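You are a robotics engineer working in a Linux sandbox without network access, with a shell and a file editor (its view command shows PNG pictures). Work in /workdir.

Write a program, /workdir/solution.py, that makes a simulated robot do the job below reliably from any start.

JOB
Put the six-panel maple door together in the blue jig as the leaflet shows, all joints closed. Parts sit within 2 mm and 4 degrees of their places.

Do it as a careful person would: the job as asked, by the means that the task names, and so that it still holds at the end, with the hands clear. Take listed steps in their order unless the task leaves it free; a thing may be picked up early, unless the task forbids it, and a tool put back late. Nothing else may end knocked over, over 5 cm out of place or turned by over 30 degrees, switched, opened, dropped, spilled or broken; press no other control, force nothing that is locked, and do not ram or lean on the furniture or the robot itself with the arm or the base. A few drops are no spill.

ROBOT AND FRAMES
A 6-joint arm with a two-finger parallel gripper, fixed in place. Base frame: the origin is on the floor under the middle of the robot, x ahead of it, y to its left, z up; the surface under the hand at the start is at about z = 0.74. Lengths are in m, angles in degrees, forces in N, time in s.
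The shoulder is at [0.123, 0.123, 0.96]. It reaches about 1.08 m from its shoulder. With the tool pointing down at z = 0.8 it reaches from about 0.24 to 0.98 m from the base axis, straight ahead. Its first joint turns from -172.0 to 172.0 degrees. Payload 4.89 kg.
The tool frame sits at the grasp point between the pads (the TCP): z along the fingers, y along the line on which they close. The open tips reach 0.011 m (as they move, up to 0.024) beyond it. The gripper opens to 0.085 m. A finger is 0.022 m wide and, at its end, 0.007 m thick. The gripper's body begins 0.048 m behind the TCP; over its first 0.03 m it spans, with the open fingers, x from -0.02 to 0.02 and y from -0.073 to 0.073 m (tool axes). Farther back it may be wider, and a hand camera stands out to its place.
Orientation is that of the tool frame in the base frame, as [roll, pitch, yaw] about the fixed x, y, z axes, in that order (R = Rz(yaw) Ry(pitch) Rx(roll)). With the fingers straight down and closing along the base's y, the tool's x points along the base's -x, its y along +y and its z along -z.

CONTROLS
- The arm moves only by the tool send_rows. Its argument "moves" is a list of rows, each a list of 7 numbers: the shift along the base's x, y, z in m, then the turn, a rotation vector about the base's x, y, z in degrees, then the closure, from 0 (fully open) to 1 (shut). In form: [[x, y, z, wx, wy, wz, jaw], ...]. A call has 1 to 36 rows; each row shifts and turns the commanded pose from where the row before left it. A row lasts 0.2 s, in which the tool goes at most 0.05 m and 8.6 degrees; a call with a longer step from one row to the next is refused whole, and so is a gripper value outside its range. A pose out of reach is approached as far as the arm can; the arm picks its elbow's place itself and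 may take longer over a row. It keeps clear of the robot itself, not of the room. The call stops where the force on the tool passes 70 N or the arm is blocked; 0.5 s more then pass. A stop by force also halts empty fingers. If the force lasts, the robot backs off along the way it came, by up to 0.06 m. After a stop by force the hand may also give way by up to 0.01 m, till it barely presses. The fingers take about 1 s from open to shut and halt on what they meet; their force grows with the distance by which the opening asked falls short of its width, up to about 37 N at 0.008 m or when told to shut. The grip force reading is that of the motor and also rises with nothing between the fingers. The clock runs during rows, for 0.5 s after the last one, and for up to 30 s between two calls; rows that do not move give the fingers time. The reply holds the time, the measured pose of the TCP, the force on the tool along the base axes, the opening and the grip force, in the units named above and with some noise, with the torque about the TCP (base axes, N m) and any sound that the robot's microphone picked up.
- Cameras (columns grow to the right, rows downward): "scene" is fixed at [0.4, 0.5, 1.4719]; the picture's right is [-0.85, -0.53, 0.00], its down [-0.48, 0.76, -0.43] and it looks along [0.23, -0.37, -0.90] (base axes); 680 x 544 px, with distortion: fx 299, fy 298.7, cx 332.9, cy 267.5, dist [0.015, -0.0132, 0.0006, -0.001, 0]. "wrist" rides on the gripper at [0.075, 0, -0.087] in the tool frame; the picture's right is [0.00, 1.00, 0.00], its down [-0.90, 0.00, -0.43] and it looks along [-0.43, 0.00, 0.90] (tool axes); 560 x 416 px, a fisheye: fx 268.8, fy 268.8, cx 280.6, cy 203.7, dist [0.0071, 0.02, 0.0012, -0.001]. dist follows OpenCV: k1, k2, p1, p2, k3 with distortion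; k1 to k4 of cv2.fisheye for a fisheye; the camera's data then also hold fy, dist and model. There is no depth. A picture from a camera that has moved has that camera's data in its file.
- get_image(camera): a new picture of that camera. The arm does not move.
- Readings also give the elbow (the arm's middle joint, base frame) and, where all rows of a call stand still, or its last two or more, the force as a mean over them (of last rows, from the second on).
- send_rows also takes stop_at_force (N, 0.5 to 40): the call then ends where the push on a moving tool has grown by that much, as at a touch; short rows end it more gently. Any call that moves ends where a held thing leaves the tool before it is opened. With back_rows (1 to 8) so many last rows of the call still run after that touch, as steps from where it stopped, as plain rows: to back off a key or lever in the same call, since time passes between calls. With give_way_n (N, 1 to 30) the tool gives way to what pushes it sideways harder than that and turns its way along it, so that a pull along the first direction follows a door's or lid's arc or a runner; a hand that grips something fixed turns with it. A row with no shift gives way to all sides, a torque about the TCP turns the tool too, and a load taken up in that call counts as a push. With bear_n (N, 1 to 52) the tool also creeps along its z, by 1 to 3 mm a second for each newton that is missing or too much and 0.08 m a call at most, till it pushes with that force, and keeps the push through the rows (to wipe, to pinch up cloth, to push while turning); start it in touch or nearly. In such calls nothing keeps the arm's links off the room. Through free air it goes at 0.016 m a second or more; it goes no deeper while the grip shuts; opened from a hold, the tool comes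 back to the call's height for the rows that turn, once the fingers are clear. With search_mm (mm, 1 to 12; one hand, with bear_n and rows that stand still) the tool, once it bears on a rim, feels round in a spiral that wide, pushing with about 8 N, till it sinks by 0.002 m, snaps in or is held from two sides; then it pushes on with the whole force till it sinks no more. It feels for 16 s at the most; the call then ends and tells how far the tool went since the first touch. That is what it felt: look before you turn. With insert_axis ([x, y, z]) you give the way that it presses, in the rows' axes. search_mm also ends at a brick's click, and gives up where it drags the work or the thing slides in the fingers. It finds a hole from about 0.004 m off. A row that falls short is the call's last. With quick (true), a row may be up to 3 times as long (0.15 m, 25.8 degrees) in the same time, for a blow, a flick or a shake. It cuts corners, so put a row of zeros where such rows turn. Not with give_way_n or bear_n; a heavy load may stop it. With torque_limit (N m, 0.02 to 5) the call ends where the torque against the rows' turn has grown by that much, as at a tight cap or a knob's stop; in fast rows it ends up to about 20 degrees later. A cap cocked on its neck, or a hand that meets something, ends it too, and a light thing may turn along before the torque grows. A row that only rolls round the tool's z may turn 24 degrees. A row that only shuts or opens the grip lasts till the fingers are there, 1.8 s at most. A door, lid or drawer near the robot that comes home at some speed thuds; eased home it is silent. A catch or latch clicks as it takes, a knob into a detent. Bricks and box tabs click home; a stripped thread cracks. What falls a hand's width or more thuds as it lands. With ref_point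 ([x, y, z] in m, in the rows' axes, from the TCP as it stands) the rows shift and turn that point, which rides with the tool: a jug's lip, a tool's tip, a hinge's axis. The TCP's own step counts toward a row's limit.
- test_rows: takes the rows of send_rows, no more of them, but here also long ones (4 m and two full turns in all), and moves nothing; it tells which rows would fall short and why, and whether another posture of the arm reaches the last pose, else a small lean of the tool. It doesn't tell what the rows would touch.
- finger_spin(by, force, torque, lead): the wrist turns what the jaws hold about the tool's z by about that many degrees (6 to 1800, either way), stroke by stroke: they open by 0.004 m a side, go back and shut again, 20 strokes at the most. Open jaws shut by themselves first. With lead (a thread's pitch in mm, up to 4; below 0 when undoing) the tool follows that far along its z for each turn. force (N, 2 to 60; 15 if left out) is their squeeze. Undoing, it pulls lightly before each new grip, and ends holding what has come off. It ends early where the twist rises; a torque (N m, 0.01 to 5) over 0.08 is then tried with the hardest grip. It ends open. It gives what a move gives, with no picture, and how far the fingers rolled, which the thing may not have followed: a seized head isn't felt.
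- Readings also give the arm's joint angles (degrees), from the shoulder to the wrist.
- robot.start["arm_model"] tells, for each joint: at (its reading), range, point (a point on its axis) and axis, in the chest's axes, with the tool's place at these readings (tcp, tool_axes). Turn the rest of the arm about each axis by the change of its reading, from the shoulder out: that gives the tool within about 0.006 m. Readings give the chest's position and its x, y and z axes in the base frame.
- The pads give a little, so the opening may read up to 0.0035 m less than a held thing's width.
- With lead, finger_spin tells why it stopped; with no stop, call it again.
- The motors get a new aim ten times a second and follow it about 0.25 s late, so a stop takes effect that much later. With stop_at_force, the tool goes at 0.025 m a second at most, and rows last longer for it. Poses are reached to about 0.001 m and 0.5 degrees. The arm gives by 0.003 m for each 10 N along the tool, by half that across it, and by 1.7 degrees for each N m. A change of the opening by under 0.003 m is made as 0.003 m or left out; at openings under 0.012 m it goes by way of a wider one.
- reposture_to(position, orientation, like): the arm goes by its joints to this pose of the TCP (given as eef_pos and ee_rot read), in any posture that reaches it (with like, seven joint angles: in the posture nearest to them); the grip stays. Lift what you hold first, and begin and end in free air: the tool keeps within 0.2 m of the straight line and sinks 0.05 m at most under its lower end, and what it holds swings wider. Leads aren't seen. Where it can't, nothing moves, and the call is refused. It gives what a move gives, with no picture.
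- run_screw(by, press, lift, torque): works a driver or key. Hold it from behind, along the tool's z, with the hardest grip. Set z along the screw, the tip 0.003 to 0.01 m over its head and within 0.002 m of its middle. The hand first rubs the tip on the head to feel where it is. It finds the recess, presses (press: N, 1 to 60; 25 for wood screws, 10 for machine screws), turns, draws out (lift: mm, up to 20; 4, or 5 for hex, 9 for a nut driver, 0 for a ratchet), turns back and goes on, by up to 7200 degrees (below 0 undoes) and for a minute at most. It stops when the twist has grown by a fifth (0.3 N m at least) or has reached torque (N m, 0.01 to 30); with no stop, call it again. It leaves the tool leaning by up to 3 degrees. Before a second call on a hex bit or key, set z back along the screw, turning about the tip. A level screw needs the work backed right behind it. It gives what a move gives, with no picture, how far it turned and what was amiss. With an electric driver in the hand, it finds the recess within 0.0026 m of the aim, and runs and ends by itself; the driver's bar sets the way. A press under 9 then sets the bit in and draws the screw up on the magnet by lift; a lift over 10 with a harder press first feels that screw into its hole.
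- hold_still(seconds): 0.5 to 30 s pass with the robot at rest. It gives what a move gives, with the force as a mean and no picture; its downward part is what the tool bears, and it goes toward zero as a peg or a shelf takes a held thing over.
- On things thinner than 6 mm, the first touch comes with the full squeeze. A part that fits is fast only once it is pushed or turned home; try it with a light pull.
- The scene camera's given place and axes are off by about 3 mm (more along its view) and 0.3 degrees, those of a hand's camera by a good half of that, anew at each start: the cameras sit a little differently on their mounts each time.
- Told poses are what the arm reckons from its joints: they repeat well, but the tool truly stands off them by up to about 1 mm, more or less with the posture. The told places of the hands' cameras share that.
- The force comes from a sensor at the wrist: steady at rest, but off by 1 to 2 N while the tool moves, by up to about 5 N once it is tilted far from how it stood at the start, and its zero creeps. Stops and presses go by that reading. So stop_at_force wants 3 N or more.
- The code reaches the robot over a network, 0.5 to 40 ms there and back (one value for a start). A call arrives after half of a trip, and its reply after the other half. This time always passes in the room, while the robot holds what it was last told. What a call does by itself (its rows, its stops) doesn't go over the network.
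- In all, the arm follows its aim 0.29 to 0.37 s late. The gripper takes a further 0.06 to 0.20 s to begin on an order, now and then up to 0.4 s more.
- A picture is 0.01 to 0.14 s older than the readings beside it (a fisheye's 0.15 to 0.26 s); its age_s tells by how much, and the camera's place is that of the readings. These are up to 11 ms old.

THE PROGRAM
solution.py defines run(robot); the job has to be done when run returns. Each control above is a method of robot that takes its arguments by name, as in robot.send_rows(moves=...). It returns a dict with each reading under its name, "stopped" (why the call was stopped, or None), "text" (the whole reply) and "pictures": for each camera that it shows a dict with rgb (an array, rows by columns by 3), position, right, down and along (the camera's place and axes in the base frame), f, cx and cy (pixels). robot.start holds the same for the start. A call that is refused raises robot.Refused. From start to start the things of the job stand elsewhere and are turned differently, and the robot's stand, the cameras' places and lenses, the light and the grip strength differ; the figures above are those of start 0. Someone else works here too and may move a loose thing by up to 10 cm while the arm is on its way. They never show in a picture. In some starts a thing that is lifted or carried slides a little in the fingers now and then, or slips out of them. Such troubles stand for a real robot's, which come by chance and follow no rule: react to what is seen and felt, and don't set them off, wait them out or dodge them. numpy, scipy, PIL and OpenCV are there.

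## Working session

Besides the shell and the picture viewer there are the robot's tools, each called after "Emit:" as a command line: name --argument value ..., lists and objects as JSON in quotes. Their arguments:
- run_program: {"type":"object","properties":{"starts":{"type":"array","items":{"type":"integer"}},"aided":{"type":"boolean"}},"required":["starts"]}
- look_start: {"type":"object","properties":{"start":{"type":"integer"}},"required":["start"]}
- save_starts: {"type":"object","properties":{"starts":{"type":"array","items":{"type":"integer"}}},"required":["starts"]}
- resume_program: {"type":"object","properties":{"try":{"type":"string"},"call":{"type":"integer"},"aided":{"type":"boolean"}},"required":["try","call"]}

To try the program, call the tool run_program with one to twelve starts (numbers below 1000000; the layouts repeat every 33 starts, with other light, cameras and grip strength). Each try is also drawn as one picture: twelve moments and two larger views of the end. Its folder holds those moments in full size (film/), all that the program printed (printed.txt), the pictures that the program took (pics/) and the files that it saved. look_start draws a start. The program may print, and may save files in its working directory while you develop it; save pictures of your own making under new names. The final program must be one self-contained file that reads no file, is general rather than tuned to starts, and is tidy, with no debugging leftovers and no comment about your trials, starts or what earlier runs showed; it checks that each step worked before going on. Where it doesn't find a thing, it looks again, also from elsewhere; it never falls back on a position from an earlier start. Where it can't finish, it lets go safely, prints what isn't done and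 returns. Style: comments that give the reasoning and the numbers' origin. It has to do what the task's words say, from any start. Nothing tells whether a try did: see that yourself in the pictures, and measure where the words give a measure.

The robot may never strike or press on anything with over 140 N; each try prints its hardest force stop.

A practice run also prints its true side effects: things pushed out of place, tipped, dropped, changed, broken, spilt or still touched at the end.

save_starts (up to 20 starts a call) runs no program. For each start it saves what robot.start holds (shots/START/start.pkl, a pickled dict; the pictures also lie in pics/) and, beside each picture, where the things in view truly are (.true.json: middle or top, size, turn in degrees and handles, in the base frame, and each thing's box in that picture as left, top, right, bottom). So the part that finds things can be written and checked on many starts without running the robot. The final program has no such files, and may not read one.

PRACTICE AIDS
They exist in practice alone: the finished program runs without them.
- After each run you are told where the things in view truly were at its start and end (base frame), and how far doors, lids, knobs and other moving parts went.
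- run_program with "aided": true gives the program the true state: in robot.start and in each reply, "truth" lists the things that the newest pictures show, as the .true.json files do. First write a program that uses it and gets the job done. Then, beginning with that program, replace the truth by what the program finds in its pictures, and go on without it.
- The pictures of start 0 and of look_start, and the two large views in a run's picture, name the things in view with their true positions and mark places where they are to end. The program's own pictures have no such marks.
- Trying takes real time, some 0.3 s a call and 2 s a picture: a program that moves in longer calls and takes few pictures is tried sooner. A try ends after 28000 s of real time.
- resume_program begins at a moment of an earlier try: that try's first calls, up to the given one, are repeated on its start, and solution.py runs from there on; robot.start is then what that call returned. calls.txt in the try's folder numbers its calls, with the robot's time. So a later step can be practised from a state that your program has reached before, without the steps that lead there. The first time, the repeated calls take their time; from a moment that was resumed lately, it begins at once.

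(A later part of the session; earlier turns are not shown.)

```bash
cd /workdir && cat src/g_strays.py; cat dev/common.py dev/trace.py dev/e5.py
```

```text
class Scout(Bench):
    """Keeps track of the parts, and finds those that have been moved or have fallen, however they lie."""

    def survey(self):
        self.parts, self.white, self.holder = [], [], []
        self.find_jig()
        views = list(self.tour())
        self.detect(views)
        self.fence(views)

    def review(self, view):
        """Refines the loose parts that a picture shows well, and forgets those that aren't there."""
        for part in [p for p in self.parts if not p.fitted]:
            whole = len(Outline(view, part.shape, part.T).uv)
            shown = len(Outline(view, part.shape, part.T, self.others(part), within=0.48).uv)
            if shown > max(40, 0.7 * whole) and not self.confirm(part, view):
                self.parts.remove(part)

    def laid_down(self, shape, T):
        """The pose squarely on the bench that is nearest to a given one."""
        axis = np.abs(T[2, :3]).argmax()
        up = T[:3, axis] * np.sign(T[2, axis])
        tilt = turn(unit(np.cross(up, Z)), np.arccos(min(up[2], 1)) / DEG)
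        return pose((tilt @ T)[:3, :3], (*T[:2, 3], self.bench + shape.half[axis]))

    def locate(self, views, points, guesses=()):
        """The missing part that accounts for the stray wood among some points, or None.

        `guesses` are shapes with poses that are likely enough to be tried in any case.
        """
        if len(views) < 3:
            return None
        rng, backdrops = self.rng, [Backdrop(view, self) for view in views]
        solids = np.vstack([self.slab(), *[blocks(p.shape.boxes, p.T) for p in [*self.parts, self.jig]]])

        def judged(shape, T):
            """The pose refined on the edges, with its merit."""
            for _ in range(2):
                fit = Fit(views, shape, T, spread(3, 3, 3, 4, 3, 3), self.others(None), sides=True, reach=4.0)
                T = fit.T
            cover = sum(backdrop.cover(shape, T[None, :3, :3], T[None, :3, 3])[0] for backdrop in backdrops)
            # It can't cut into things, and it is unlikely to float.
            possible = fit.count > 60 and cover > 0 and clearance(blocks(shape.boxes, T), solids) > -3 * MM
            floats = clearance(blocks(shape.hull, T), np.vstack([solids, *self.holder])) > 4 * MM
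            return possible * np.sqrt(abs(cover)) * (fit.score - 0.2 - 0.15 * floats), fit.score, shape, T
        found = [judged(shape, T) for shape, T in guesses]
        for shape in [rest.shape for rest in RESTS if rest.shape.kind in self.missing()]:
            evidence = np.array([backdrop.evidence(shape, points) for backdrop in backdrops])
            seeds = points[np.argsort(-np.minimum(evidence, 3 * evidence).sum(0))[:1000]]
            starts = []
            for T in silhouette_poses(backdrops, shape, seeds, self.bench, rng):
                # Blur makes wood look larger than it is, and so nearer.
                for start in (T, lifted(T, -4 * MM), self.laid_down(shape, T)):
                    if all(np.abs(apply(start, shape.points) - apply(other, shape.points)).max() > 2 * MM for other in starts):
                        starts.append(start)
            found += [judged(shape, T) for T in starts]
        best = max(found, key=lambda option: option[0])
        # Outlines say least about the roll round a part's length and the place along it: try others.
        for size in np.geomspace(1, 0.3, 60):
            _, _, shape, T = best
            T = T @ turn(shape.length, rng.normal() * 30 * size) @ shift(*rng.normal(size=3) * (shape.half / 12 + 3 * MM) * size)
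            best = max(best, judged(shape, T), key=lambda option: option[0])
        merit, score, shape, T = best
        if merit <= 0 or score < 0.45 or self.outside(T[:3, 3]) > 0.03:
            return None
        part = self.as_resting(shape, T)
        self.note_grooves(part, views)
        return part

    def as_resting(self, shape, T):
        """The part for a measured pose, set square if it stands on the bench or in the holder."""
        def same(square):
            return np.abs(apply(square, shape.points) - apply(T, shape.points)).max() < 2.5 * MM
        square = self.laid_down(shape, T)
        slotted = lifted(square, IN_HOLDER.middle - PANEL.half[2])
        if shape is PANEL and abs(T[2, 2]) > 0.9 and same(slotted) and any(
                clearance(blocks(shape.hull, T), share) < 0.03 for share in self.holder):
            part = Part(shape, slotted)
            self.note_holder(part)
            return part
        return Part(shape, square if same(square) else T, same(square), strayed=True)

    def circle(self, target, distance, slants=(35, 25, 45, 15)):
        """Up to four pictures of a point, from sides that are well apart and from which nothing hides it."""
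        toward, taken = heading(self.arm.points[0] - target), []
        for turned in (0, 60, 120, -60, -120, 180, 90, -90, 30, -30, 150, -150):
            choices = [(way, slant, toward + turned) for slant in slants for way in (distance, distance + 0.08)]
            choices = [choice for choice in choices if not any(
                shape.hides(T, (facing(target, *choice) @ CAMERA)[:3, 3], target[None])[0] for shape, T in self.others(None))]
            if len(taken) < 4 and all(abs((turned - other + 180) % 360 - 180) > 45 for other in taken):
                view = self.look_at(target, choices)
                if view:
                    taken.append(turned)
                    yield view

    def hunt(self, view, tried):
        """Takes a closer look at the stray wood in a picture. `tried` holds the places looked at in vain."""
        while self.missing():
            blobs = [blob for blob in Backdrop(view, self).blobs(2e-4)      # a tenth of a muntin's top
                     if all(np.linalg.norm(blob.mean(0) - place) > 0.04 for place in tried)]
            if not blobs:
                return
            middle = blobs[0].mean(0)
            target = middle + unit(view.eye - middle) * 0.025
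            views = [view, *self.circle(target, 0.36 if "stile" in self.missing() else 0.26)]
            for close in views[1:]:
                self.review(close)
            spots = self.rng.choice(blobs[0], 20000)
            part = self.locate(views, spots + unit(view.eye - spots) * self.rng.uniform(0, 0.4, (len(spots), 1)) ** 2)
            if part:
                self.parts.append(part)
            else:
                tried.append(middle)

    def search_door(self):
        """If a part went missing over the door, gives the door a wide berth and looks whether it is on it."""
        lost, standing = self.lost, [self.jig, *(p for p in self.parts if p.fitted)]
        x, y, z = apply(inv(self.jig.T), lost.T[:3, 3])
        if abs(x) > 0.3 or abs(y) > 0.08 or z < 0.07:
            return
        top = max(apply(p.T, p.shape.points)[:, 2].max() for p in standing) - self.bench
        self.unsure = [blocks([(-0.28, 0.28), (-0.05, 0.05), (0, max(top + 0.12, 0.25))], self.jig.T)]
        self.withdraw()
        views = list(self.circle(apply(self.jig.T, (x, 0, top + 0.01)), 0.3, (50, 40, 30)))
        half = lost.shape.half.max() + 0.03
        points = apply(self.jig.T, self.rng.uniform((x - half, -0.03, 0.04), (x + half, 0.03, z + 0.05), (20000, 3)))
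        # It may well have dropped straight into a groove.
        part = self.locate(views, points, [(lost.shape, lifted(lost.T, -fall)) for fall in np.arange(0, z - 0.03, 0.005)])
        if part and part.T[2, 3] > self.bench + 0.075:      # one that is lower is seen better from nearer
            self.parts.append(part)

    def search_bench(self):
        """Looks where a part last was, then on the whole bench, then behind the door."""
        first = [self.overlook(np.r_[self.lost.T[:2, 3], self.bench], 0.34)] if self.lost else []
        behind = (view for x in (-0.15, 0.15) for view in self.circle(apply(self.jig.T, (x, -0.07, 0.02)), 0.34))
        tried = []
        for view in filter(None, itertools.chain(first, self.tour(0.07), behind)):
            self.review(view)
            if len(self.parts) < sum(NEEDED.values()) - 2:      # too many to tell apart by their outlines
                self.detect([view])
            self.hunt(view, tried)
            if not self.missing():
                return

    def search(self):
        """Looks for any parts that are missing."""
        if self.lost and self.lost.shape.kind not in self.missing():
            self.lost = None
        try:
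            if self.lost:
                self.search_door()
            if self.missing():
                self.search_bench()
        finally:
            self.unsure = []
import pickle, json, time, os, sys
np.set_printoptions(precision=2, suppress=True, linewidth=170)
def show(T): return f"{np.round(T[:3,3]*1e3,1)}"
def diff(A,B):
    v=numbers(inv(A)@B); return f"{np.round(v[:3]*1e3,2)}{np.round(v[3:]/DEG,2)}"
def draw(view,name,items,scale=2):
    im=cv2.resize(view.rgb.astype(np.uint8)[:,:,::-1],None,fx=scale,fy=scale,interpolation=cv2.INTER_CUBIC)
    for shape,T,others,sides in items:
        o=Outline(view,shape,T,others,sides)
        for p in o.uv: cv2.circle(im,tuple(int(round(x)) for x in (p+0.5)*scale-0.5),1,(0,255,0),-1)
    cv2.imwrite(name,im)
def save(cell,name):
    r=cell.arm.robot; cell.arm.robot=None
    d=dict(cell.__dict__); d['arm']=dict(cell.arm.__dict__); d['arm'].pop('reply')
    ps=[cell.jig]+cell.parts
    d['held']=ps.index(cell.held) if cell.held else None
    d['parts']=[{**p.__dict__,'shape':p.shape.name} for p in ps]; d.pop('jig')
    d={k:v for k,v in d.items() if k not in ('views',)}
    pickle.dump(d,open(name+'.pkl','wb')); cell.arm.robot=r
    print('SAVED',name,'clock',cell.arm.reply['clock'])
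def restore(robot,path,cls=None):
    d=pickle.load(open(path,'rb')); c=object.__new__(cls or Cell); c.__dict__.update(d)
    c.arm=object.__new__(Arm); c.arm.__dict__.update(d['arm']); c.arm.robot=robot
    S={s.name:s for s in globals().values() if isinstance(s,Shape)}
    ps=[]
    for x in d['parts']:
        p=Part(S[x['shape']],x['T']); p.__dict__.update({**x,'shape':p.shape}); ps.append(p)
    c.jig,c.parts=ps[0],ps[1:]; c.held=None if d['held'] is None else ps[d['held']]
    if 'eef_pos' in robot.start: c.arm.read(robot.start)
    return c
def seed(cell,n,jig):
    S={'maple stile':STILE,'end rail':END_RAIL,'middle rail':MIDDLE_RAIL,'door panel':PANEL,'maple muntin':MUNTIN}
    for t in json.load(open(f'/workdir/shots/{n}/pics/000_scene.true.json'))['things']:
        if t['name'] in S: cell.parts.append(Part(S[t['name']],shift(*t['centre'])@turn(Z,t['yaw'])@turn(X,t['tilt'])))
    cell.jig=Part(JIG,shift(*jig,0.74)@turn(Z,90))
def state(a,tag,ref=None):
    print(tag,diff(ref,a.T) if ref is not None else show(a.T),'F',a.force,'Tq',a.torque,'w',round(a.width*1e3,1),a.stopped or '', 't',a.reply['clock'])
import builtins
_LOG=open('trace.txt','w',buffering=1)
def print(*a,**k):
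    builtins.print(*a,file=_LOG,**k)
    if a and isinstance(a[0],str) and not a[0].startswith((' ','==','CHECKPOINT')): builtins.print(*a,**k)
_send=Arm.send; _look=Cell.look; _fit=Fit.__init__; _conf=Bench.confirm
CELL=[None]; LAST=[None]; NCALL=[0]; VERB=[1]
def who(k=2):
    import inspect as I
    names=[f.function for f in I.stack()[k:k+5]]
    return '<'.join(n for n in names if n not in ('line','send','run','<module>','grip','wrap','look_at','<genexpr>'))[:30]
class Counter:
    def __init__(s,r): s.r=r; s.start=r.start; s.Refused=r.Refused
    def __getattr__(s,k):
        f=getattr(s.r,k)
        def g(**kw):
            NCALL[0]+=1; r=f(**kw); LAST[0]=r
            if k=='get_image' and 'truth' in r: print(f'   [{NCALL[0]}] TRUTH',json.dumps([[t['name'],t['centre'],t['yaw'],t['tilt']] for t in r['truth']]))
            if k=='reposture_to': print(f'   [{NCALL[0]}] REPOSTURE',np.round(kw['like'],1),r['joint angles'],r['clock'],r['stopped'])
            if k!='get_image' and r.get('stopped') and 'as was asked' not in r['stopped']: print(f'   [{NCALL[0]}] TEXT',r['text'][:700].replace('\n',' | '))
            return r
        return g
def send(self,poses,still=0,**o):
    goal=poses[-1] if poses else self.aim
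    ok=_send(self,poses,still,**o); c=CELL[0]; w=who()
    if VERB[0] and (not w.startswith(('travel','settle','follow')) or not ok or VERB[0]>1):
        D=c.jig.T if c and c.jig else np.eye(4); s=''
        R=D[:3,:3].T
        if c and c.held is not None and c.jig: s=f' part {diff(D,self.T@c.hold)}' if abs((self.T@c.hold)[2,2])>2 else f' part {np.round(apply(inv(D),(self.T@c.hold)[:3,3])*1e3,1)}'
        print(f'   [{NCALL[0]}] {w} err {np.round(R@(self.T[:3,3]-goal[:3,3])*1e3,1)}{s} F {np.round(R@self.force,1)} Tq {np.round(R@self.torque,2)} w {self.width*1e3:.1f} {self.stopped or ""}',self.reply.get('sound') or '')
    return ok
Arm.send=send
def fit(self,views,shape,T,prior,others=(),sides=False,reach=3.0,within=9.0,frame=None):
    _fit(self,views,shape,T,prior,others,sides,reach,within,frame); w=who()
    if VERB[0] and not any(k in w for k in ('detect','review','judged')):
        print(f'   [{NCALL[0]}] fit {w} {shape.name} {diff(T,self.T)} sup {self.support:.2f} n {self.count} sc {self.score:.2f}')
        if w.startswith('proud'): draw(views[0],f'z{NCALL[0]:03d}_{w.split("<")[0]}.png',[(shape,self.T,others,sides)])
Fit.__init__=fit
def checkpoint(c,name):
    r=c.arm.robot; c.arm.robot=None; rep=c.arm.reply; c.arm.reply=None
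    class P(pickle.Pickler):
        def persistent_id(s,o):
            if isinstance(o,Shape): return ('shape',o.name)
            if isinstance(o,type) and o.__name__ in ('Part','Slot','Arm','Plan','Joiner'): return ('class',o.__name__)
    def enc(o,memo):
        if isinstance(o,Shape): return ('@shape',o.name)
        if isinstance(o,(Part,Slot,Arm,Plan,Cell)):
            if id(o) in memo: return ('@ref',id(o))
            memo.add(id(o)); return ('@obj',id(o),type(o).__name__,{k:enc(v,memo) for k,v in o.__dict__.items()})
        if isinstance(o,list): return [enc(v,memo) for v in o]
        return o
    pickle.dump((NCALL[0],enc(c,set())),open(name+'.pkl','wb')); c.arm.robot=r; c.arm.reply=rep
    print('CHECKPOINT',name,'call',NCALL[0],'clock',rep['clock'])
def revive(robot,path):
    n,d=pickle.load(open(path,'rb')); NCALL[0]=n; memo={}
    S={s.name:s for s in globals().values() if isinstance(s,Shape)}
    def dec(o):
        if isinstance(o,tuple) and o and isinstance(o[0],str):
            if o[0]=='@shape': return S[o[1]]
            if o[0]=='@ref': return memo[o[1]]
            if o[0]=='@obj':
                x=memo[o[1]]=object.__new__(globals()[o[2]]); x.__dict__.update({k:dec(v) for k,v in o[3].items()}); return x
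        if isinstance(o,list): return [dec(v) for v in o]
        return o
    c=dec(d)
    for a,b in zip(sum(c.steps,[]),sum(leaflet(),[])): a.__dict__.update({k:v for k,v in b.__dict__.items() if k not in ('part','attitude')}); a.__dict__.setdefault('attitude',None)
    c.__dict__.setdefault('unsure',[]); c.__dict__.setdefault('lost',None)
    if len(c.ground)!=4: c.ground=apply(c.jig.T,[(-.67,-.435,0),(.67,-.435,0),(.67,.275,0),(-.67,.275,0)])[:,:2]
    c.arm.robot=Counter(robot); CELL[0]=c
    if 'eef_pos' in robot.start: c.arm.read(robot.start)
    return c
def begin(robot):
    c=Joiner(Counter(robot)); CELL[0]=c; return c

def look(self):
    v=_look(self); r=LAST[0]
    if 'truth' in r:
        for p in self.parts:
            ts=[t for t in r['truth'] if t['name'].split()[-1]==p.shape.kind]
            if p is self.held and ts:
                t=min(ts,key=lambda t:np.linalg.norm(np.array(t['centre'])-p.T[:3,3]))
                print(f'   [{NCALL[0]}] held truth-mine (door)',np.round(self.jig.T[:3,:3].T@(np.array(t['centre'])-p.T[:3,3])*1e3,1),t['yaw'],t['tilt'])
        for t in r['truth']:
            ps=[p for p in self.parts if p.shape.kind==t['name'].split()[-1]]
            if ps and not self.missing():
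                d=min((np.array(t['centre'])-p.T[:3,3] for p in ps),key=np.linalg.norm)
                if np.linalg.norm(d)>0.004: print(f'   [{NCALL[0]}] OFF',t['name'],t['centre'],t['yaw'],t['tilt'],np.round(d*1e3))
    return v
Cell.look=look

_ch=Handler.check_hold
def check_hold(self):
    old=self.hold; v=_ch(self); p=self.held; r=LAST[0]
    ts=[t for t in r.get('truth',[]) if t['name'].split()[-1]==p.shape.kind]
    t=min(ts,key=lambda t:np.linalg.norm(np.array(t['centre'])-p.T[:3,3])) if ts else None
    pickle.dump(dict(rgb=v.rgb.astype(np.uint8),view={k:x for k,x in v.__dict__.items() if k not in ('rgb','smooth')},hold=old,shape=p.shape.name,others=[(s.name,T) for s,T in self.others(p)],truth=t,jig=self.jig.T),open(f'h{NCALL[0]:03d}.pkl','wb'))
    print(f'   [{NCALL[0]}] HOLD {p.shape.name} change',diff(old,self.hold),'after',np.round(self.jig.T[:3,:3].T@(np.array(t['centre'])-p.T[:3,3])*1e3,1) if t else '')
    draw(v,f'z{NCALL[0]:03d}_hold.png',[(p.shape,p.T,self.others(p),True)])
    return v
Handler.check_hold=check_hold

_loc=Scout.locate
def wire(im,v,shape,T,col):
    for box in shape.hull:
        cs=np.array(list(itertools.product(*box)))
        for i,j in itertools.combinations(range(8),2):
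            if (cs[i]!=cs[j]).sum()==1:
                uv=v.project(apply(T,np.linspace(cs[i],cs[j],8))); cv2.polylines(im,[np.round(uv*16).astype(np.int32)],False,col,1,cv2.LINE_AA,4)
def door(c,T): return f"{np.round(apply(inv(c.jig.T),T[:3,3])*1e3)} up {np.round(T[2,:3],2)}"
def locate(self,views,spots,guesses=()):
    checkpoint(self,f'l{NCALL[0]:03d}')
    pickle.dump(([({k:x for k,x in v.__dict__.items() if k not in ('rgb','smooth')},v.rgb.astype(np.uint8)) for v in views],spots[:3000],LAST[0].get('truth')),open(f'v{NCALL[0]:03d}.pkl','wb'))
    t0=time.process_time(); p=_loc(self,views,spots,guesses); s=''
    ims=[np.clip(v.rgb[:,:,::-1]*1.15,0,255).astype(np.uint8).copy() for v in views]
    if p:
        ts=[t for t in LAST[0].get('truth',[]) if t['name'].split()[-1]==p.shape.kind]
        if ts: t=min(ts,key=lambda t:np.linalg.norm(np.array(t['centre'])-p.T[:3,3])); s=f"err {np.round((p.T[:3,3]-t['centre'])*1e3,1)} tilt {t['tilt']}"
        for im,v in zip(ims,views): wire(im,v,p.shape,p.T,(0,255,0))
    while len(ims)<6: ims.append(0*ims[0])
    cv2.imwrite(f'z{NCALL[0]:03d}_locate.png',np.vstack([np.hstack(ims[:3]),np.hstack(ims[3:6])]))
    print(f'  [{NCALL[0]}] LOCATE',self.missing(),len(views),'views at',np.round(apply(inv(self.jig.T),spots.mean(0))*1e3),'->',p and f"{p.shape.kind} {door(self,p.T)} {'level' if p.level else ''} {s}",f'{time.process_time()-t0:.0f}s')
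    return p
Scout.locate=locate
def logged(cls,name,text,after=None):
    f=getattr(cls,name)
    def wrap(self,*a,**k):
        t0=time.process_time(); print(f'  [{NCALL[0]}] >{name}',text(self,*a,**k)); r=f(self,*a,**k)
        if after: print(f'  [{NCALL[0]}] <{name}',after(self,r),f'{time.process_time()-t0:.0f}s')
        return r
    setattr(cls,name,wrap)
logged(Handler,'pick',lambda c,p:f"{p.part.shape.name} {door(c,p.part.T)} cost {p.cost:.1f} open {p.opening*1e3:.0f} tool z {np.round((inv(c.jig.T)@p.part.T@p.grip)[:3,2],2)} y {np.round((inv(c.jig.T)@p.part.T@p.grip)[:3,1],2)}")
logged(Handler,'set_down',lambda c,T:door(c,T))
logged(Handler,'move_over',lambda c,p,*a:f"{p.shape.name} {door(c,p.T)}",lambda c,r:r)
logged(Handler,'shove',lambda c,p:f"{p.shape.name} {door(c,p.T)}")
logged(Planner,'plan_shove',lambda c,p,s:s,lambda c,r:r and (door(c,r[0]),np.round(c.jig.T[:3,:3].T@r[1]*1e3),r[2]))
logged(Cell,'forget',lambda c,p:p.shape.name) if hasattr(Cell,'forget') else logged(Bench,'forget',lambda c,p:f'{p.shape.name} {door(c,p.T)}')
logged(Joiner,'proud',lambda c,s:s.name,lambda c,r:r if r is None else np.round(r*1e3,1))
logged(Joiner,'press',lambda c,s,e:s.name,lambda c,r:round(r*1e3,1))
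logged(Joiner,'deepest',lambda c,s,g:'',lambda c,r:round(r*1e3,1))
logged(Joiner,'regrip',lambda c,p:'')
logged(Scout,'search_door',lambda c:np.round(apply(inv(c.jig.T),c.lost.T[:3,3])*1e3))
def go_on(c):
    for i,slot in enumerate(s for step in c.steps for s in step):
        if slot.part: continue
        checkpoint(c,f'c{i}'); print('==',i,slot.name); STEP[0]=i
        if i==1: c.keep_at(c.fetch_muntins)
        c.keep_at(c.put_in,slot)
    c.stand_down()
    print('DONE')
STEP=[0]
def guarded(f):
    try: f()
    except Exception as e:
        import traceback; traceback.print_exc(file=_LOG); print('FAILED',repr(e),'at call',NCALL[0])
        if isinstance(e,Trouble): CELL[0].stand_down()
def run(robot):
    def f():
        c=begin(robot); c.survey(); print('   missing',c.missing(),'mount',diff(np.eye(4),c.mount),show(c.jig.T))
        go_on(c)
    guarded(f)
```

```bash
cd /workdir && cat src/h_plan.py
```

```text
# ---------------------------------------------------------------- the door, and ways to hold its parts

HOVER = 0.06        # the hand's height over a grasp for the last look at the part
ABOVE = 0.025       # a part's height over the door when it arrives there


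class Slot:
    """A part's place in the door, in mm from the jig's origin.

    `catches` are the heights above that place at which the part's lower edge has to find its way
    into something. `attitudes` are the turns of the shape that are right there. Where the hand can't
    go all the way, the part is let go between the heights `release`, where grooves guide it already.
    """

    def __init__(self, name, shape, x, z, catches, attitudes, release):
        self.name, self.shape, self.attitudes = name, shape, attitudes
        self.at, self.catches, self.release = shift(x * MM, 0, z * MM), np.array(catches) * MM, np.array(release) * MM
        # Down to this height a part passes between two rails, and it is its length that may not fit.
        self.lengthwise = self.catches[-3] if shape in (PANEL, MUNTIN) else np.inf
        self.part, self.attitude = None, None       # what stands there, and which way round


SAME, OVER, END_FOR_END, ABOUT = ANY_WAY = np.eye(4), turn(X, 180), turn(Y, 180), turn(Z, 180)


def leaflet():
    """The leaflet's steps, each a list of places. The heights add up from the jig's plate at 12.1 mm."""
    bays = -145, 0, 145
    return [[Slot("lower stile", STILE, 0, 34.6, [25.4], [SAME, ABOUT], (0, 12))],
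            [Slot("right end rail", END_RAIL, -217.5, 137.1, [24, 14], [SAME, OVER], (0, 9)),      # grooves face inward
             *[Slot("middle rail", MIDDLE_RAIL, x, 137.1, [24, 14], ANY_WAY, (0, 9)) for x in (-72.5, 72.5)],
             Slot("left end rail", END_RAIL, 217.5, 137.1, [24, 14], [ABOUT, END_FOR_END], (0, 9))],
            [Slot("lower panel", PANEL, x, 88.8, [194, 170, 10], ANY_WAY, (7, 135)) for x in bays],
            [Slot("muntin", MUNTIN, x, 136.3, [119.8, 95.8, 86.5, 9.3], ANY_WAY, (0, 72)) for x in bays],
            [Slot("upper panel", PANEL, x, 183.9, [99, 75, 9.3], ANY_WAY, (0, 48)) for x in bays],
            [Slot("top stile", STILE, 0, 239.6, [24, 14, 8.6], [OVER, END_FOR_END], (0, 12))]]


def finger_drop(width, tilt):
    """How far the lowest corner of a finger lies below the TCP when the hand tilts."""
    return finger_tip(width) * np.cos(tilt * DEG) + 0.011 * abs(np.sin(tilt * DEG))


def fingers_at(x, z, width, tilt):
    """The hand, closing along y, with its finger tips at x and their lowest corner at z."""
    return shift(x - finger_tip(0) * np.sin(tilt * DEG), 0, z + finger_drop(width, tilt)) @ pointing_down(0, tilt)


@functools.cache
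def grasps(shape):
    """Poses of the hand on a part in the door (door's axes, from the part's middle), with costs."""
    found = []
    if shape.kind == "rail":
        # A rail is taken lying flat with the hand tilted along it, and stood up by a quarter turn: the
        # hand then leans toward the robot, and its camera sees the lower tenon.
        for lean, up in itertools.product((45, 37, 53, 30, 60, 70), (20, 0, 40, 60)):
            depth = -7 * MM + finger_drop(0.045, 90 - lean)         # the tips stay 2.5 mm off the bench
            found.append((abs(lean - 45) / 15 + abs(up - 20) / 30, shift(0, depth, up * MM) @ pointing_down(90, -lean)))
        return sorted(found, key=lambda grasp: grasp[0])
    # The others are taken by their faces from above. Deep between the rails the hand must tilt to
    # get its camera clear of them. A stile is heavy enough to swivel unless held in the middle.
    tilts = (0, 10, 15, 22, 30, 40, 55, -10, -20, -30, -40, -55)
    offsets = (0,) if shape is STILE else (0, 10, 20, 28, 36, -10, -20, -30)
    for yaw, tilt, offset, depth in itertools.product((0, 180), tilts, offsets, (25, 19, 14)):
        tool = fingers_at(offset * MM, shape.half[2] - depth * MM, 2 * shape.half[1], tilt)
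        found.append((abs(tilt) / 20 + abs(offset) / 25 + (25 - depth) / 10, turn(Z, yaw) @ tool))
    # One that has fallen flat is taken across its width, and the hand then faces the door. The tips
    # stay off the bench, and under a stile they stay in front of the panels.
    fronts = {"panel": [(0, 4.5)], "stile": [(0, 5)],
              "muntin": itertools.product((0, 20, -20, 35, -35), (16, 10))}[shape.kind]
    for yaw, (tilt, depth), offset in itertools.product((0, 180), fronts, (0,) if shape is STILE else (0, 15, -15)):
        tool = fingers_at(offset * MM, shape.half[1] - depth * MM, 2 * shape.half[2], tilt)
        found.append((3 + abs(tilt) / 20 + abs(offset) / 25 + (depth == 10), turn(X, -90) @ turn(Z, yaw) @ tool))
    return sorted(found, key=lambda grasp: grasp[0])


def thickness(shape, grip):
    """A shape's size between the pads, for a pose of the tool in its frame."""
    return 2 * shape.half @ np.abs(grip[:3, 1])


def loosened(width, tool):
    """The opening at which a part is let go: 7 mm a side, but only 2 mm if it lies on a finger."""
    return min(OPEN, width + (0.014 if abs(tool[2, 1]) < 0.5 else 0.004))


def upward(tool):
    """The steepest way along the pads, by which they come to a part and leave it."""
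    return unit(Z - tool[2, 1] * tool[:3, 1])


def closing_in(tool):
    """The poses by which shut fingers come to a touch: first along themselves, then straight down."""
    return [lifted(tool, 0.005) @ shift(0, 0, -back) for back in (0.04, 0)]


def from_above(tool):
    return tool[2, 2] < -0.3 and abs(tool[2, 1]) < 0.75


def shapes_attitudes(shape):
    """The four ways in which a shape can rest on a long face, lying along x."""
    return [turn(X, roll) @ turn(Y, 90 * (shape.kind == "rail")) for roll in (0, 90, 180, 270)]


class Plan:
    """One way to take a part: the opening, and the tool's pose in the part's frame before the fingers
    shut (`grip`) and after (`square`). For a place in the door, also the part's attitude there."""

    def __init__(self, cost, part, opening, grip, square, slot=None, attitude=None):
        self.cost, self.part, self.opening, self.grip, self.square = cost, part, opening, grip, square
        self.slot, self.attitude = slot, attitude


class Planner(Scout):
    """Chooses how to take a part, and where to put one that can't go straight into the door."""

    def __init__(self, robot):
        super().__init__(robot)
        self.steps = leaflet()

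    def strain(self, poses, width, things):
        """The cost of the hand's passing through some poses: low with room to spare; infinite if it can't."""
        gap, cost, slab = 0.01, 0.0, self.slab()
        for T in poses:
            q = self.arm.solve(T)
            if q is None:
                return np.inf
            body = self.body(q, T, width, load=False)
            # The finger tips may come close to the bench; the links, known to 6 mm, may not.
            gap = min(gap, clearance(body, things, 0.01), 10 * clearance(body, slab, 0.01) - 0.005,
                      clearance(body[:5], slab, 0.016) - 0.006)
            if gap < 0.9 * MM:
                return np.inf
            # Near a straight elbow or the wrist's dead point, small moves of the tool are large ones of the joints.
            cost = max(cost, (28 * DEG - q[2]) / (10 * DEG), (0.5 - abs(np.sin(q[4]))) / 0.15,
                       (10 * DEG - self.arm.leeway(q)) / DEG)
        return cost + max(0.0, 7 * MM - gap) / (2 * MM)

    def way_in(self, part, grip, planned=()):
        """The cost of coming down on a part, and the opening that leaves most room."""
        tool, width = part.T @ grip, thickness(part.shape, grip)
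        poses = [shift(*upward(tool) * way) @ tool for way in (0, 0.03, HOVER)]
        best, things = (np.inf, None), np.vstack([self.obstacles(part)[1:], *planned])
        if self.strain(poses[:1], min(width, OPEN), things) < np.inf:       # the tips go deeper as they shut
            things = np.vstack([things, part.blocks()])
            for margin in (9, 7, 5, 3.5, 2.5):
                opening = min(OPEN, width + 2 * margin * MM)
                best = min(best, (self.strain(poses, opening, things), opening), key=lambda option: option[0])
                if best[0] == 0:
                    break
        return best

    def needs_regrip(self, slot, G):
        """Whether a grasp is the one across the lower stile's width: the hand can't face the jig so low."""
        return slot is self.steps[0][0] and abs(G[2, 1]) > 0.8

    def strain_down(self, poses, width, things):
        """The cost of some poses with the fingers on a part, or with them loosened, whichever is more."""
        cost = self.strain(poses, loosened(width, poses[0]), things)
        return cost if cost == np.inf else max(cost, self.strain(poses, width, things))

    def way_home(self, slot, G, things):
        """The cost of bringing a part to its place with a grasp; letting go early costs, too."""
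        if self.needs_regrip(slot, G):
            return 0.0
        home = self.jig.T @ slot.at @ G
        width, best = thickness(slot.shape, G), np.inf
        for height in np.arange(slot.release[0], slot.release[1] - 2 * MM, 0.006):
            early = (height - slot.release[0]) / 0.02
            if early < best:
                heights = height, (height + slot.catches[0]) / 2, slot.catches[0] + ABOVE
                best = min(best, early + self.strain_down([lifted(home, up) for up in heights], width, things))
        return best

    def choose(self, slot, part, planned=(), bound=np.inf):
        """The cheapest plan that takes a part straight to a place, or None.

        `planned` are blocks that will stand in the way by then.
        """
        things, best = np.vstack([self.obstacles(part)[1:], *planned]), None
        for cost, G in grasps(slot.shape):
            if cost >= bound:
                break
            home = None
            for attitude in slot.attitudes:
                grip = inv(attitude) @ G
                more, opening = self.way_in(part, grip, planned) if from_above(part.T @ grip) else (np.inf, None)
                if cost + more < bound:
                    home = self.way_home(slot, G, things) if home is None else home
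                    if cost + more + home < bound:
                        best = Plan(cost + more + home, part, opening, grip, grip, slot, attitude)
                        bound = best.cost
        return best

    def grips(self, part):
        """Ways to get hold of a part as it lies: a cost, and the tool's pose before and after the fingers shut.

        Where room or reach is short, the hand may roll a little off square; the pads then turn the
        part their way as they shut.
        """
        box = part.shape.hull[0, :, 1]
        for closing in np.eye(3)[2 * part.shape.half < 0.06]:
            if abs(part.T[2, :3] @ closing) > 0.75:
                continue
            up = unit(part.T[2, :3] * (1 - closing)) + 1e-9
            frame, width = pose(np.c_[np.cross(closing, up), closing, up]), 2 * box @ closing
            shares = (0,) if part.shape is STILE else (0, 0.3, -0.3, 0.6, -0.6, 0.85, -0.85)
            for x, depth in itertools.product(np.multiply(shares, np.abs(frame[:3, 0]) @ box), (0.025, 0.015)):
                ends = (np.array([-box, box]) - x * frame[:3, 0]) / up
                top, bottom = ends.max(0).min(), ends.min(0).max()
                for roll, tilt, yaw in itertools.product(span(30, 10), span(50, 12.5), (0, 180)):
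                    square = shift(x, 0, max(top - depth, bottom)) @ turn(Z, yaw) @ fingers_at(0, 0, width, tilt)
                    grip = frame @ turn(X, roll) @ square
                    # The lower finger stays 3 mm off the bench.
                    tips = [(a * 0.011, b * (width / 2 + 0.016), finger_tip(width)) for a in (-1, 1) for b in (-1, 1)]
                    back = max(0, self.bench + 3 * MM - apply(part.T @ grip, tips)[:, 2].min()) / -min((part.T @ frame @ turn(X, roll) @ OVER)[2, 2], -0.3)
                    held = min(depth, top - bottom) - back
                    if held > 0.009 and abs(roll) < 20 * (top - bottom) / width + 1:
                        square = shift(0, 0, back) @ square
                        cost = abs(roll) / 4 + abs(tilt) / 25 + abs(x) / 0.035 + (0.025 - held) / 0.012
                        yield cost, frame @ turn(X, roll) @ square, frame @ square

    def reach_for(self, part):
        """The cheapest plan to get hold of a part in any way, or None."""
        best = None
        for cost, grip, square in sorted(self.grips(part), key=lambda option: option[0]):
            if best and cost >= best.cost:
                break
            more, opening = self.way_in(part, grip)
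            if cost + more < (best.cost if best else np.inf):
                best = Plan(cost + more, part, opening, grip, square)
        return best

    def resting(self, shape, point, attitude):
        """The pose of a shape over a point of the bench, with its lowest edge on it."""
        return shift(*point[:2], self.bench + np.abs(attitude[2, :3]) @ shape.hull[0, :, 1]) @ attitude

    def free_place(self, part, grip, slot, planned=()):
        """Where to let go of a part, held with a grip, so that it then goes straight to a place; or None.

        If no way of standing it will do, it is let go leaning over, to fall flat.
        """
        shape, things = part.shape, np.vstack([self.obstacles(part)[1:], *planned])
        ends = np.outer([-1, 1], shape.half * shape.length)
        points = apply(self.jig.T, [(x, y, 0) for x in span(0.6, 0.025) for y in span(0.25, 0.025)])[:, :2]
        # The arm is at its best about 0.6 m from its foot; the shorter the way, the better.
        awkward = (np.abs(np.linalg.norm(points - self.arm.points[0, :2], axis=1) - 0.6) / 0.1
                   + np.linalg.norm(points - part.T[:2, 3], axis=1) / 0.2)
        options = []
        for lean, stand in itertools.product((0, 40, -40), shapes_attitudes(shape)):
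            held, after = turn(X, lean) @ stand, turn(X, 90 * np.sign(lean)) @ stand
            on_edge = abs(stand[2, 1]) < 0.5
            if (from_above(held @ grip) and abs((stand @ grip)[2, 1]) < 0.1 and (on_edge if lean else shape is not PANEL)
                    and any(from_above(after @ inv(a) @ G) for a in slot.attitudes for _, G in grasps(slot.shape))):
                options.append((held, shift(0, -np.sign(lean) * 0.02) @ after))
        for (held, after), (need, bound) in itertools.product(options, ((0.035, 3.0), (0.02, 6.0), (0.012, 12.0))):
            bound += 9 * (abs(after[2, 1]) > 0.5 and shape.kind != "rail")      # what a grasp across the width costs
            for point, yaw in itertools.product(points[np.argsort(awkward)[:400]], range(-180, 180, 30)):
                spin = turn(Z, yaw + heading(part.T[:3, :3] @ shape.length))
                there, then = (Part(shape, self.resting(shape, point, spin @ T)) for T in (held, after))
                if (self.outside(apply(then.T, ends)).max() < -0.06 and clearance(then.blocks(), things, 0.04) > need
                        and self.way_in(there, grip)[0] < 3 and self.choose(slot, then, planned, bound)):
                    return there.T
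        return None

    def shoves(self, part):
        """Ways to move a part that can't be gripped with the shut fingers, the best first.

        Each is the finger tips' first place, their level way from there, and whether they press on
        the part's top (else they push its side).
        """
        things, box = self.obstacles(part)[1:], part.shape.hull[0, :, 1]
        corners = apply(part.T, list(itertools.product(*zip(-box, box))))
        top = np.abs(part.T[2, :3]).argmax()
        gap, foot = clearance(part.blocks(), things), self.arm.points[0]
        if gap < -8 * MM:       # it stands in the holder or in a groove
            return []
        lengthwise = heading(np.cross(Z, part.T[:3, 1]) if abs(part.T[2, 1]) < 0.9 else part.T[:3, :3] @ part.shape.length)
        options = []
        for yaw, length in itertools.product(np.arange(0, 360, 15) + lengthwise, (0.05, 0.08, 0.12)):
            way = turn(Z, yaw)[:3, 0] * length
            gaps = [clearance(part.blocks(shift(*way * share) @ part.T), things, 0.07) for share in np.linspace(0, 1, 9)]
            if min(gaps) < min(gap, 0) - 2.5 * MM or self.outside(corners + way).max() > max(-0.04, self.outside(corners).max()):
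                continue
            # Room round the part counts, and not being at arm's length.
            merit = gaps[-1] - 0.1 * length - 0.5 * max(0, np.linalg.norm((part.T[:3, 3] + way - foot)[:2]) - 0.72)
            if abs(part.T[2, top]) > 0.8:
                for spot in itertools.product(*[(np.sign(part.T[2, a]),) if a == top else (0, 0.5, -0.5) for a in range(3)]):
                    options.append((merit - 0.004 * np.abs(spot).sum(), apply(part.T, box * spot), way, True))
            behind = part.T[:3, 3] + unit(way) * (((corners - part.T[:3, 3]) @ unit(way)).min() - 0.02)
            behind[2] = max(min(part.T[2, 3] - 0.005, corners[:, 2].min() + 0.03), self.bench + 2 * MM)
            for aside in (0, 7 * MM, -7 * MM):      # the tips are wide enough to catch even a panel's edge so
                options.append((merit - 0.015 - abs(aside), behind + aside * np.cross(Z, unit(way)), way + unit(way) * 0.01, False))
        return [option[1:] for option in sorted(options, key=lambda option: -option[0])]

    def plan_shove(self, part, skip):
        """The hand's first pose, its way, and whether it presses on top; or None. The best few may be skipped."""
        things = self.obstacles(part)[1:]
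        for point, way, on_top in self.shoves(part):
            best = np.inf, None
            for tilt, yaw in itertools.product((0, 20, -20, 35, -35, 55, -55), heading(way) + np.arange(0, 360, 45)):
                lowest = turn(Z, yaw)[:3, 0] * 0.011 * np.sign(tilt) * np.cos(tilt * DEG) * on_top
                tool = shift(*point + lowest) @ turn(Z, yaw) @ fingers_at(0, 0, 0, tilt)
                if abs(tilt) / 25 < best[0]:
                    cost = abs(tilt) / 25 + self.strain([shift(*way * share) @ tool for share in (0, 1, 0.5)], 0, things)
                    if cost < best[0]:
                        cost += self.strain(closing_in(tool), 0, np.vstack([things, part.blocks()]))
                    best = min(best, (cost, tool), key=lambda option: option[0])
            if best[0] < 6:
                if not skip:
                    return best[1], way, on_top
                skip -= 1
        return None
```

```bash
cd /workdir && sed -n 1,245p src/i_job.py
```

```text
# ---------------------------------------------------------------- taking and setting down

class Handler(Planner):
    """Takes parts up, sets them down, and shoves those that it can't take."""

    def __init__(self, robot):
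        super().__init__(robot)
        self.origin, self.first_hold = None, None       # where the held part lay, and how it first sat in the fingers
        self.fumbles, self.shoved = 0, 0                # failed grips, and shoves, since a part last came up

    def aim_with(self, goal, point, height):
        """Moves a point that rides with the tool to a height over its goal, and corrects by the readings.

        The arm lands up to a millimetre and half a degree off its aim, but it reads its pose far better.
        """
        arm = self.arm
        arm.line(lifted(goal @ inv(point), height), still=2)
        for _ in range(2):
            error = (goal[:3, 3] - (arm.T @ point)[:3, 3]) * [1, 1, 0]
            if np.linalg.norm(error) > 0.6 * MM:
                arm.line(shift(*0.8 * error) @ arm.aim, still=2)

    def verify(self, part, view, expected):
        """Makes sure that a picture which shows a part's place shows the part there."""
        shown = len(Outline(view, part.shape, part.T, self.others(part), sides=not part.level).uv) > 40
        if shown and not self.confirm(part, view):
            self.forget(part)
            raise Trouble(f"a {part.shape.kind} is not where it was")
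        way, angle = apart(expected, part.T)
        if way > 6 * MM or angle > 4:
            raise Trouble(f"a {part.shape.kind} has been moved")

    def straddle(self, tool):
        """Gets the fingers round a panel's width, which leaves them only 1 mm a side.

        The hand comes down rolled, with one finger 4 mm beside the panel and the other above it. The
        first pushes the panel along a little, and the second is then sure to clear it.
        """
        def leaning(side, gap=3 * MM, roll=6.0):
            tip = shift(0, side * OPEN / 2, finger_tip(OPEN))
            return tool @ shift(0, side * gap) @ tip @ turn(X, side * roll) @ inv(tip)
        arm, up, things = self.arm, upward(tool), self.obstacles()[1:]
        side = max((-1, 1), key=lambda side: self.room(shift(*up * 0.008) @ leaning(side), things=things))
        arm.line(shift(*up * 0.009) @ leaning(side), step=0.008, still=2)
        arm.line(shift(*up * -0.003) @ leaning(side), step=0.0008, still=1, stop_at_force=3.5)
        height = (arm.T - leaning(side))[:3, 3] @ up
        if height > 3 * MM:         # it has come down on the panel
            return False
        ways = [leaning(side), leaning(side, -2.5 * MM), leaning(side, -2.5 * MM, 0)]
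        return all(arm.line(shift(*up * (height + 0.8 * MM)) @ T, step=0.002, stop_at_force=10) for T in ways)

    def pick(self, plan):
        """Takes a resting part and lifts it clear of its neighbours."""
        arm, part, expected = self.arm, plan.part, plan.part.T
        width = thickness(part.shape, plan.square)

        def over(way):
            return shift(*upward(part.T @ plan.grip) * way) @ part.T @ plan.grip
        self.fumbles += 1
        view = self.overlook(part.T[:3, 3], 0.3) if part.shape is STILE else None
        if view:            # only a look across a stile shows both its ends
            self.verify(part, view, expected)
        arm.grip(plan.opening)
        self.travel(over(HOVER))
        self.verify(part, self.look(), expected)
        arm.line(over(0.03), still=2)
        self.verify(part, self.look(), expected)
        reached = self.straddle(over(0)) if width > 0.08 else arm.line(over(0), step=0.004, still=1, stop_at_force=6)
        if reached:
            arm.grip(0)
        # The pads give by up to 3.5 mm.
        if not reached or not -3.5 * MM < arm.width - width < 1.5 * MM + plan.opening / 10:
            arm.grip(plan.opening)
            arm.line(over(HOVER), step=0.015, still=2)
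            self.forget(part)
            raise Trouble(f"a {part.shape.kind} could not be gripped")
        # The pads centre the part and square it; along them it stays where it was.
        hold = inv(plan.square)
        hold[[0, 2], 3] += (inv(arm.T) @ part.T - inv(plan.grip))[[0, 2], 3]
        hold = turn(Y, numbers(inv(arm.T) @ part.T @ plan.grip)[4] / DEG) @ hold
        self.held, self.origin, self.hold, self.first_hold, arm.least_width = part, arm.T @ hold, hold, hold, width - 3.5 * MM
        things = self.obstacles()[1:]
        up = max((Z, upward(arm.T)), key=lambda up: min(self.room(shift(*up * way) @ arm.T, things=things) for way in (0.02, HOVER)))
        self.carry([shift(*up * way) @ arm.aim for way in (0.003, 0.008, 0.015, 0.025, 0.04, HOVER)])
        self.fumbles = self.shoved = 0

    def carry(self, poses, **options):
        if not self.arm.send(poses, still=2, **options):
            raise Trouble(f"the arm was stopped: {self.arm.stopped}")

    def check_hold(self):
        """A picture in which the held part's pose in the fingers has been measured.

        It may have swivelled between the pads, or slid along them the way that gravity has pulled.
        """
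        view, part = self.look(), self.held
        others, first = self.others(part), view.tool @ self.first_hold
        pulls = [heading(-T[2, 2::-2]) for T in (self.origin @ inv(self.first_hold), view.tool) if abs(T[2, 1]) < 0.95]
        pads, fan = view.tool @ shift(0, 0, 0.01) @ turn(Y, np.mean(pulls)), np.sin(np.ptp(pulls) / 2 * DEG)

        def fitted(start, *prior):
            return Fit([view], part.shape, start, np.r_[spread(*prior), 0.2], others, sides=True, frame=pads)

        def merit(fit):
            across, _, down, _, swivel, _ = numbers(inv(pads) @ fit.T @ inv(first) @ pads) / spread(1, 1, 1, 1, 1, 1)
            return fit.evidence - (abs(down) + abs(swivel)) / 10 - max(0, abs(across) - 1.5 * fan * max(down, 0)) ** 2 / 4
        kept = fitted(part.T, 0.5, 0.3, 0.5, 0.4, 0.5, 0.4)
        ranges = {0: span(12 * MM * fan + MM, MM), 2: span(12 * MM, 1.5 * MM) + 9 * MM, 4: span(3 * DEG, 0.5 * DEG)}
        starts = [kept.T]
        for T, angle in itertools.product((first, kept.T), span(12, 6)):
            starts += best_shifts(view, part.shape, pads @ turn(Y, angle) @ inv(pads) @ T, ranges, 3, others, True, pads)
        slid = max((fitted(start, 0.6 + 3 * fan, 0.3, 3, 0.3, 3, 0.3) for start in starts), key=merit)
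        part.T = (slid if merit(slid) > merit(kept) + 1 else kept).T
        self.hold = inv(view.tool) @ part.T
        return view

    def let_go(self):
        arm = self.arm
        arm.grip(loosened(arm.width, arm.T))
        self.held = None
        if abs(arm.T[2, 1]) > 0.5:      # a finger is under the part, and must slide out
            self.withdraw(-arm.T[:3, 2])
        else:
            self.withdraw()

    def set_down(self, T):
        """Sets the held part down by feel. Unless it then stands squarely, it has to be found again."""
        arm, part = self.arm, self.held
        self.travel(lifted(T @ inv(self.hold), HOVER))
        self.check_hold()
        arm.line(lifted(T @ inv(self.hold), 0.015), step=0.01)
        arm.line(lifted(T @ inv(self.hold), -0.004), step=0.002, still=1, stop_at_force=5)
        part.T, part.strayed = T, True
        part.level = np.abs(T[2, :3]).max() > 0.9999 and abs((arm.T @ self.hold - T)[2, 3]) < 5 * MM
        self.let_go()
        if not part.level:
            self.forget(part)

    def put_back(self):
        """Empties the fingers after a mishap."""
        arm, part, least = self.arm, self.held, self.arm.least_width
        arm.grip(0)
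        if arm.width > least:
            arm.least_width = least
            self.check_hold()
            self.withdraw(Z)        # its lower end may be in a groove
            self.set_down(self.origin)
        else:
            part.T, self.held = arm.T @ self.hold, None
            self.forget(part)
            self.withdraw()

    def move_over(self, part, slot, planned=()):
        """Moves a part on the bench to where it can go straight to a place. False if it can't be done."""
        plan = self.reach_for(part)
        there = self.free_place(part, plan.square, slot, planned) if plan else None
        if there is None:
            return False
        self.pick(plan)
        self.set_down(there)
        return True

    def shove(self, part):
        """Drags or pushes a part toward open bench with the shut fingers; then it has to be found again.

        False if it can't be done.
        """
        arm, plan = self.arm, self.plan_shove(part, self.shoved * (self.shoved - 1))
        self.fumbles, self.shoved = 0, self.shoved + 1 if plan else 0
        if plan is None:
            return False
        tool, way, on_top = plan
        arm.grip(0)
        far, close = closing_in(tool)
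        self.travel(far)
        if arm.line(close, step=0.005, stop_at_force=4):
            arm.line(lifted(tool, -0.008 * on_top), step=0.0015, still=1, stop_at_force=4)
        if on_top:      # the tips grip wood better than the bench does
            arm.line(shift(*way) @ arm.aim, step=0.003, bear_n=4, insert_axis=[0, 0, -1])
        else:
            arm.line(shift(*way + MM * Z) @ arm.aim, step=0.003, stop_at_force=10)
        arm.aim = arm.T
        self.withdraw()
        self.forget(part)
        return True


# ---------------------------------------------------------------- putting the door together

class Joiner(Handler):
    def hosts(self, slot):
        """The places of the parts that guide a part into its own place."""
        if slot.shape.kind == "rail":
            return self.steps[0]
        return [rail for rail in self.steps[1] if rail.part and abs(rail.at[0, 3] - slot.at[0, 3]) < slot.shape.half[0] + 0.03]

    def target(self, slot, view=None):
        """Where a part belongs (door's axes), going by where its hosts really stand."""
        places, errors = [], []
        for host in self.hosts(slot):
            part = host.part
            if view:
                fit = Fit([view], part.shape, part.T, spread(0.7, 0.7, 0.2, 0.2, 0.1, 0.1), self.others(part), within=0.3)
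                if fit.support > 0.5:
                    part.T = fit.T
            mouth = np.array([(slot if part.shape is STILE else host).at[0, 3], 0, host.at[2, 3] + part.shape.half[2]])
            places.append(mouth[0] - slot.at[0, 3])
            errors.append(apply(inv(self.jig.T) @ part.T @ inv(host.at @ host.attitude), mouth) - mouth)
        if not places:
            return self.jig.T @ slot.at
        dx, dy, _ = np.mean(errors, 0)
        slope = np.dot(places, np.array(errors)[:, 1]) / (np.dot(places, places) + 0.01)
        return self.jig.T @ slot.at @ shift(dx, dy) @ turn(Z, slope / DEG)

    def lower(self, slot, home, floor, doubt):
        """Lowers the held part by feel, down to a height over its place. Returns the height it got to.

        It may hang lower in the fingers than is thought, by `doubt`.
        """
        arm, axes = self.arm, home[:3, :3].T
        free = [(arm.force, arm.torque)]        # what the sensor reads in free air

        def height(tool):
            return (tool @ self.hold)[2, 3] - home[2, 3]

        def go(to, step, limit):
            return arm.line(lifted(arm.aim, to - height(arm.aim)), step=step, still=2, stop_at_force=limit)

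        last, stride, nudges = np.zeros(3), 0.0, 0
        while nudges < 14:
            now = height(arm.aim)
            ahead = slot.catches[slot.catches - doubt < now]
            if now < floor + 0.1 * MM or (not floor and not len(ahead)):
                break
            # Past a catch in small steps: 6 N on one end, which takes 2.5 mm, would swivel the part in the fingers.
            stopped = not go(max(floor, min(now - 2 * MM, ahead.max(initial=-1) + doubt)), 0.005, 7)
            force, torque = np.array([arm.force, arm.torque]) - np.mean(free, 0)
            if height(arm.T) > slot.catches[0] and not stopped and np.linalg.norm(force) < 1.2:
                free.append((arm.force, arm.torque))
            push, foot = axes @ force, (arm.T @ self.hold)[:3, 3] - slot.shape.half[2] * Z
            twist = axes[1] @ (torque + np.cross(arm.T[:3, 3] - foot, force))
            if not (stopped or push[2] > 2.5 or (slot.shape is STILE and abs(twist) > 0.2)):
                continue
```

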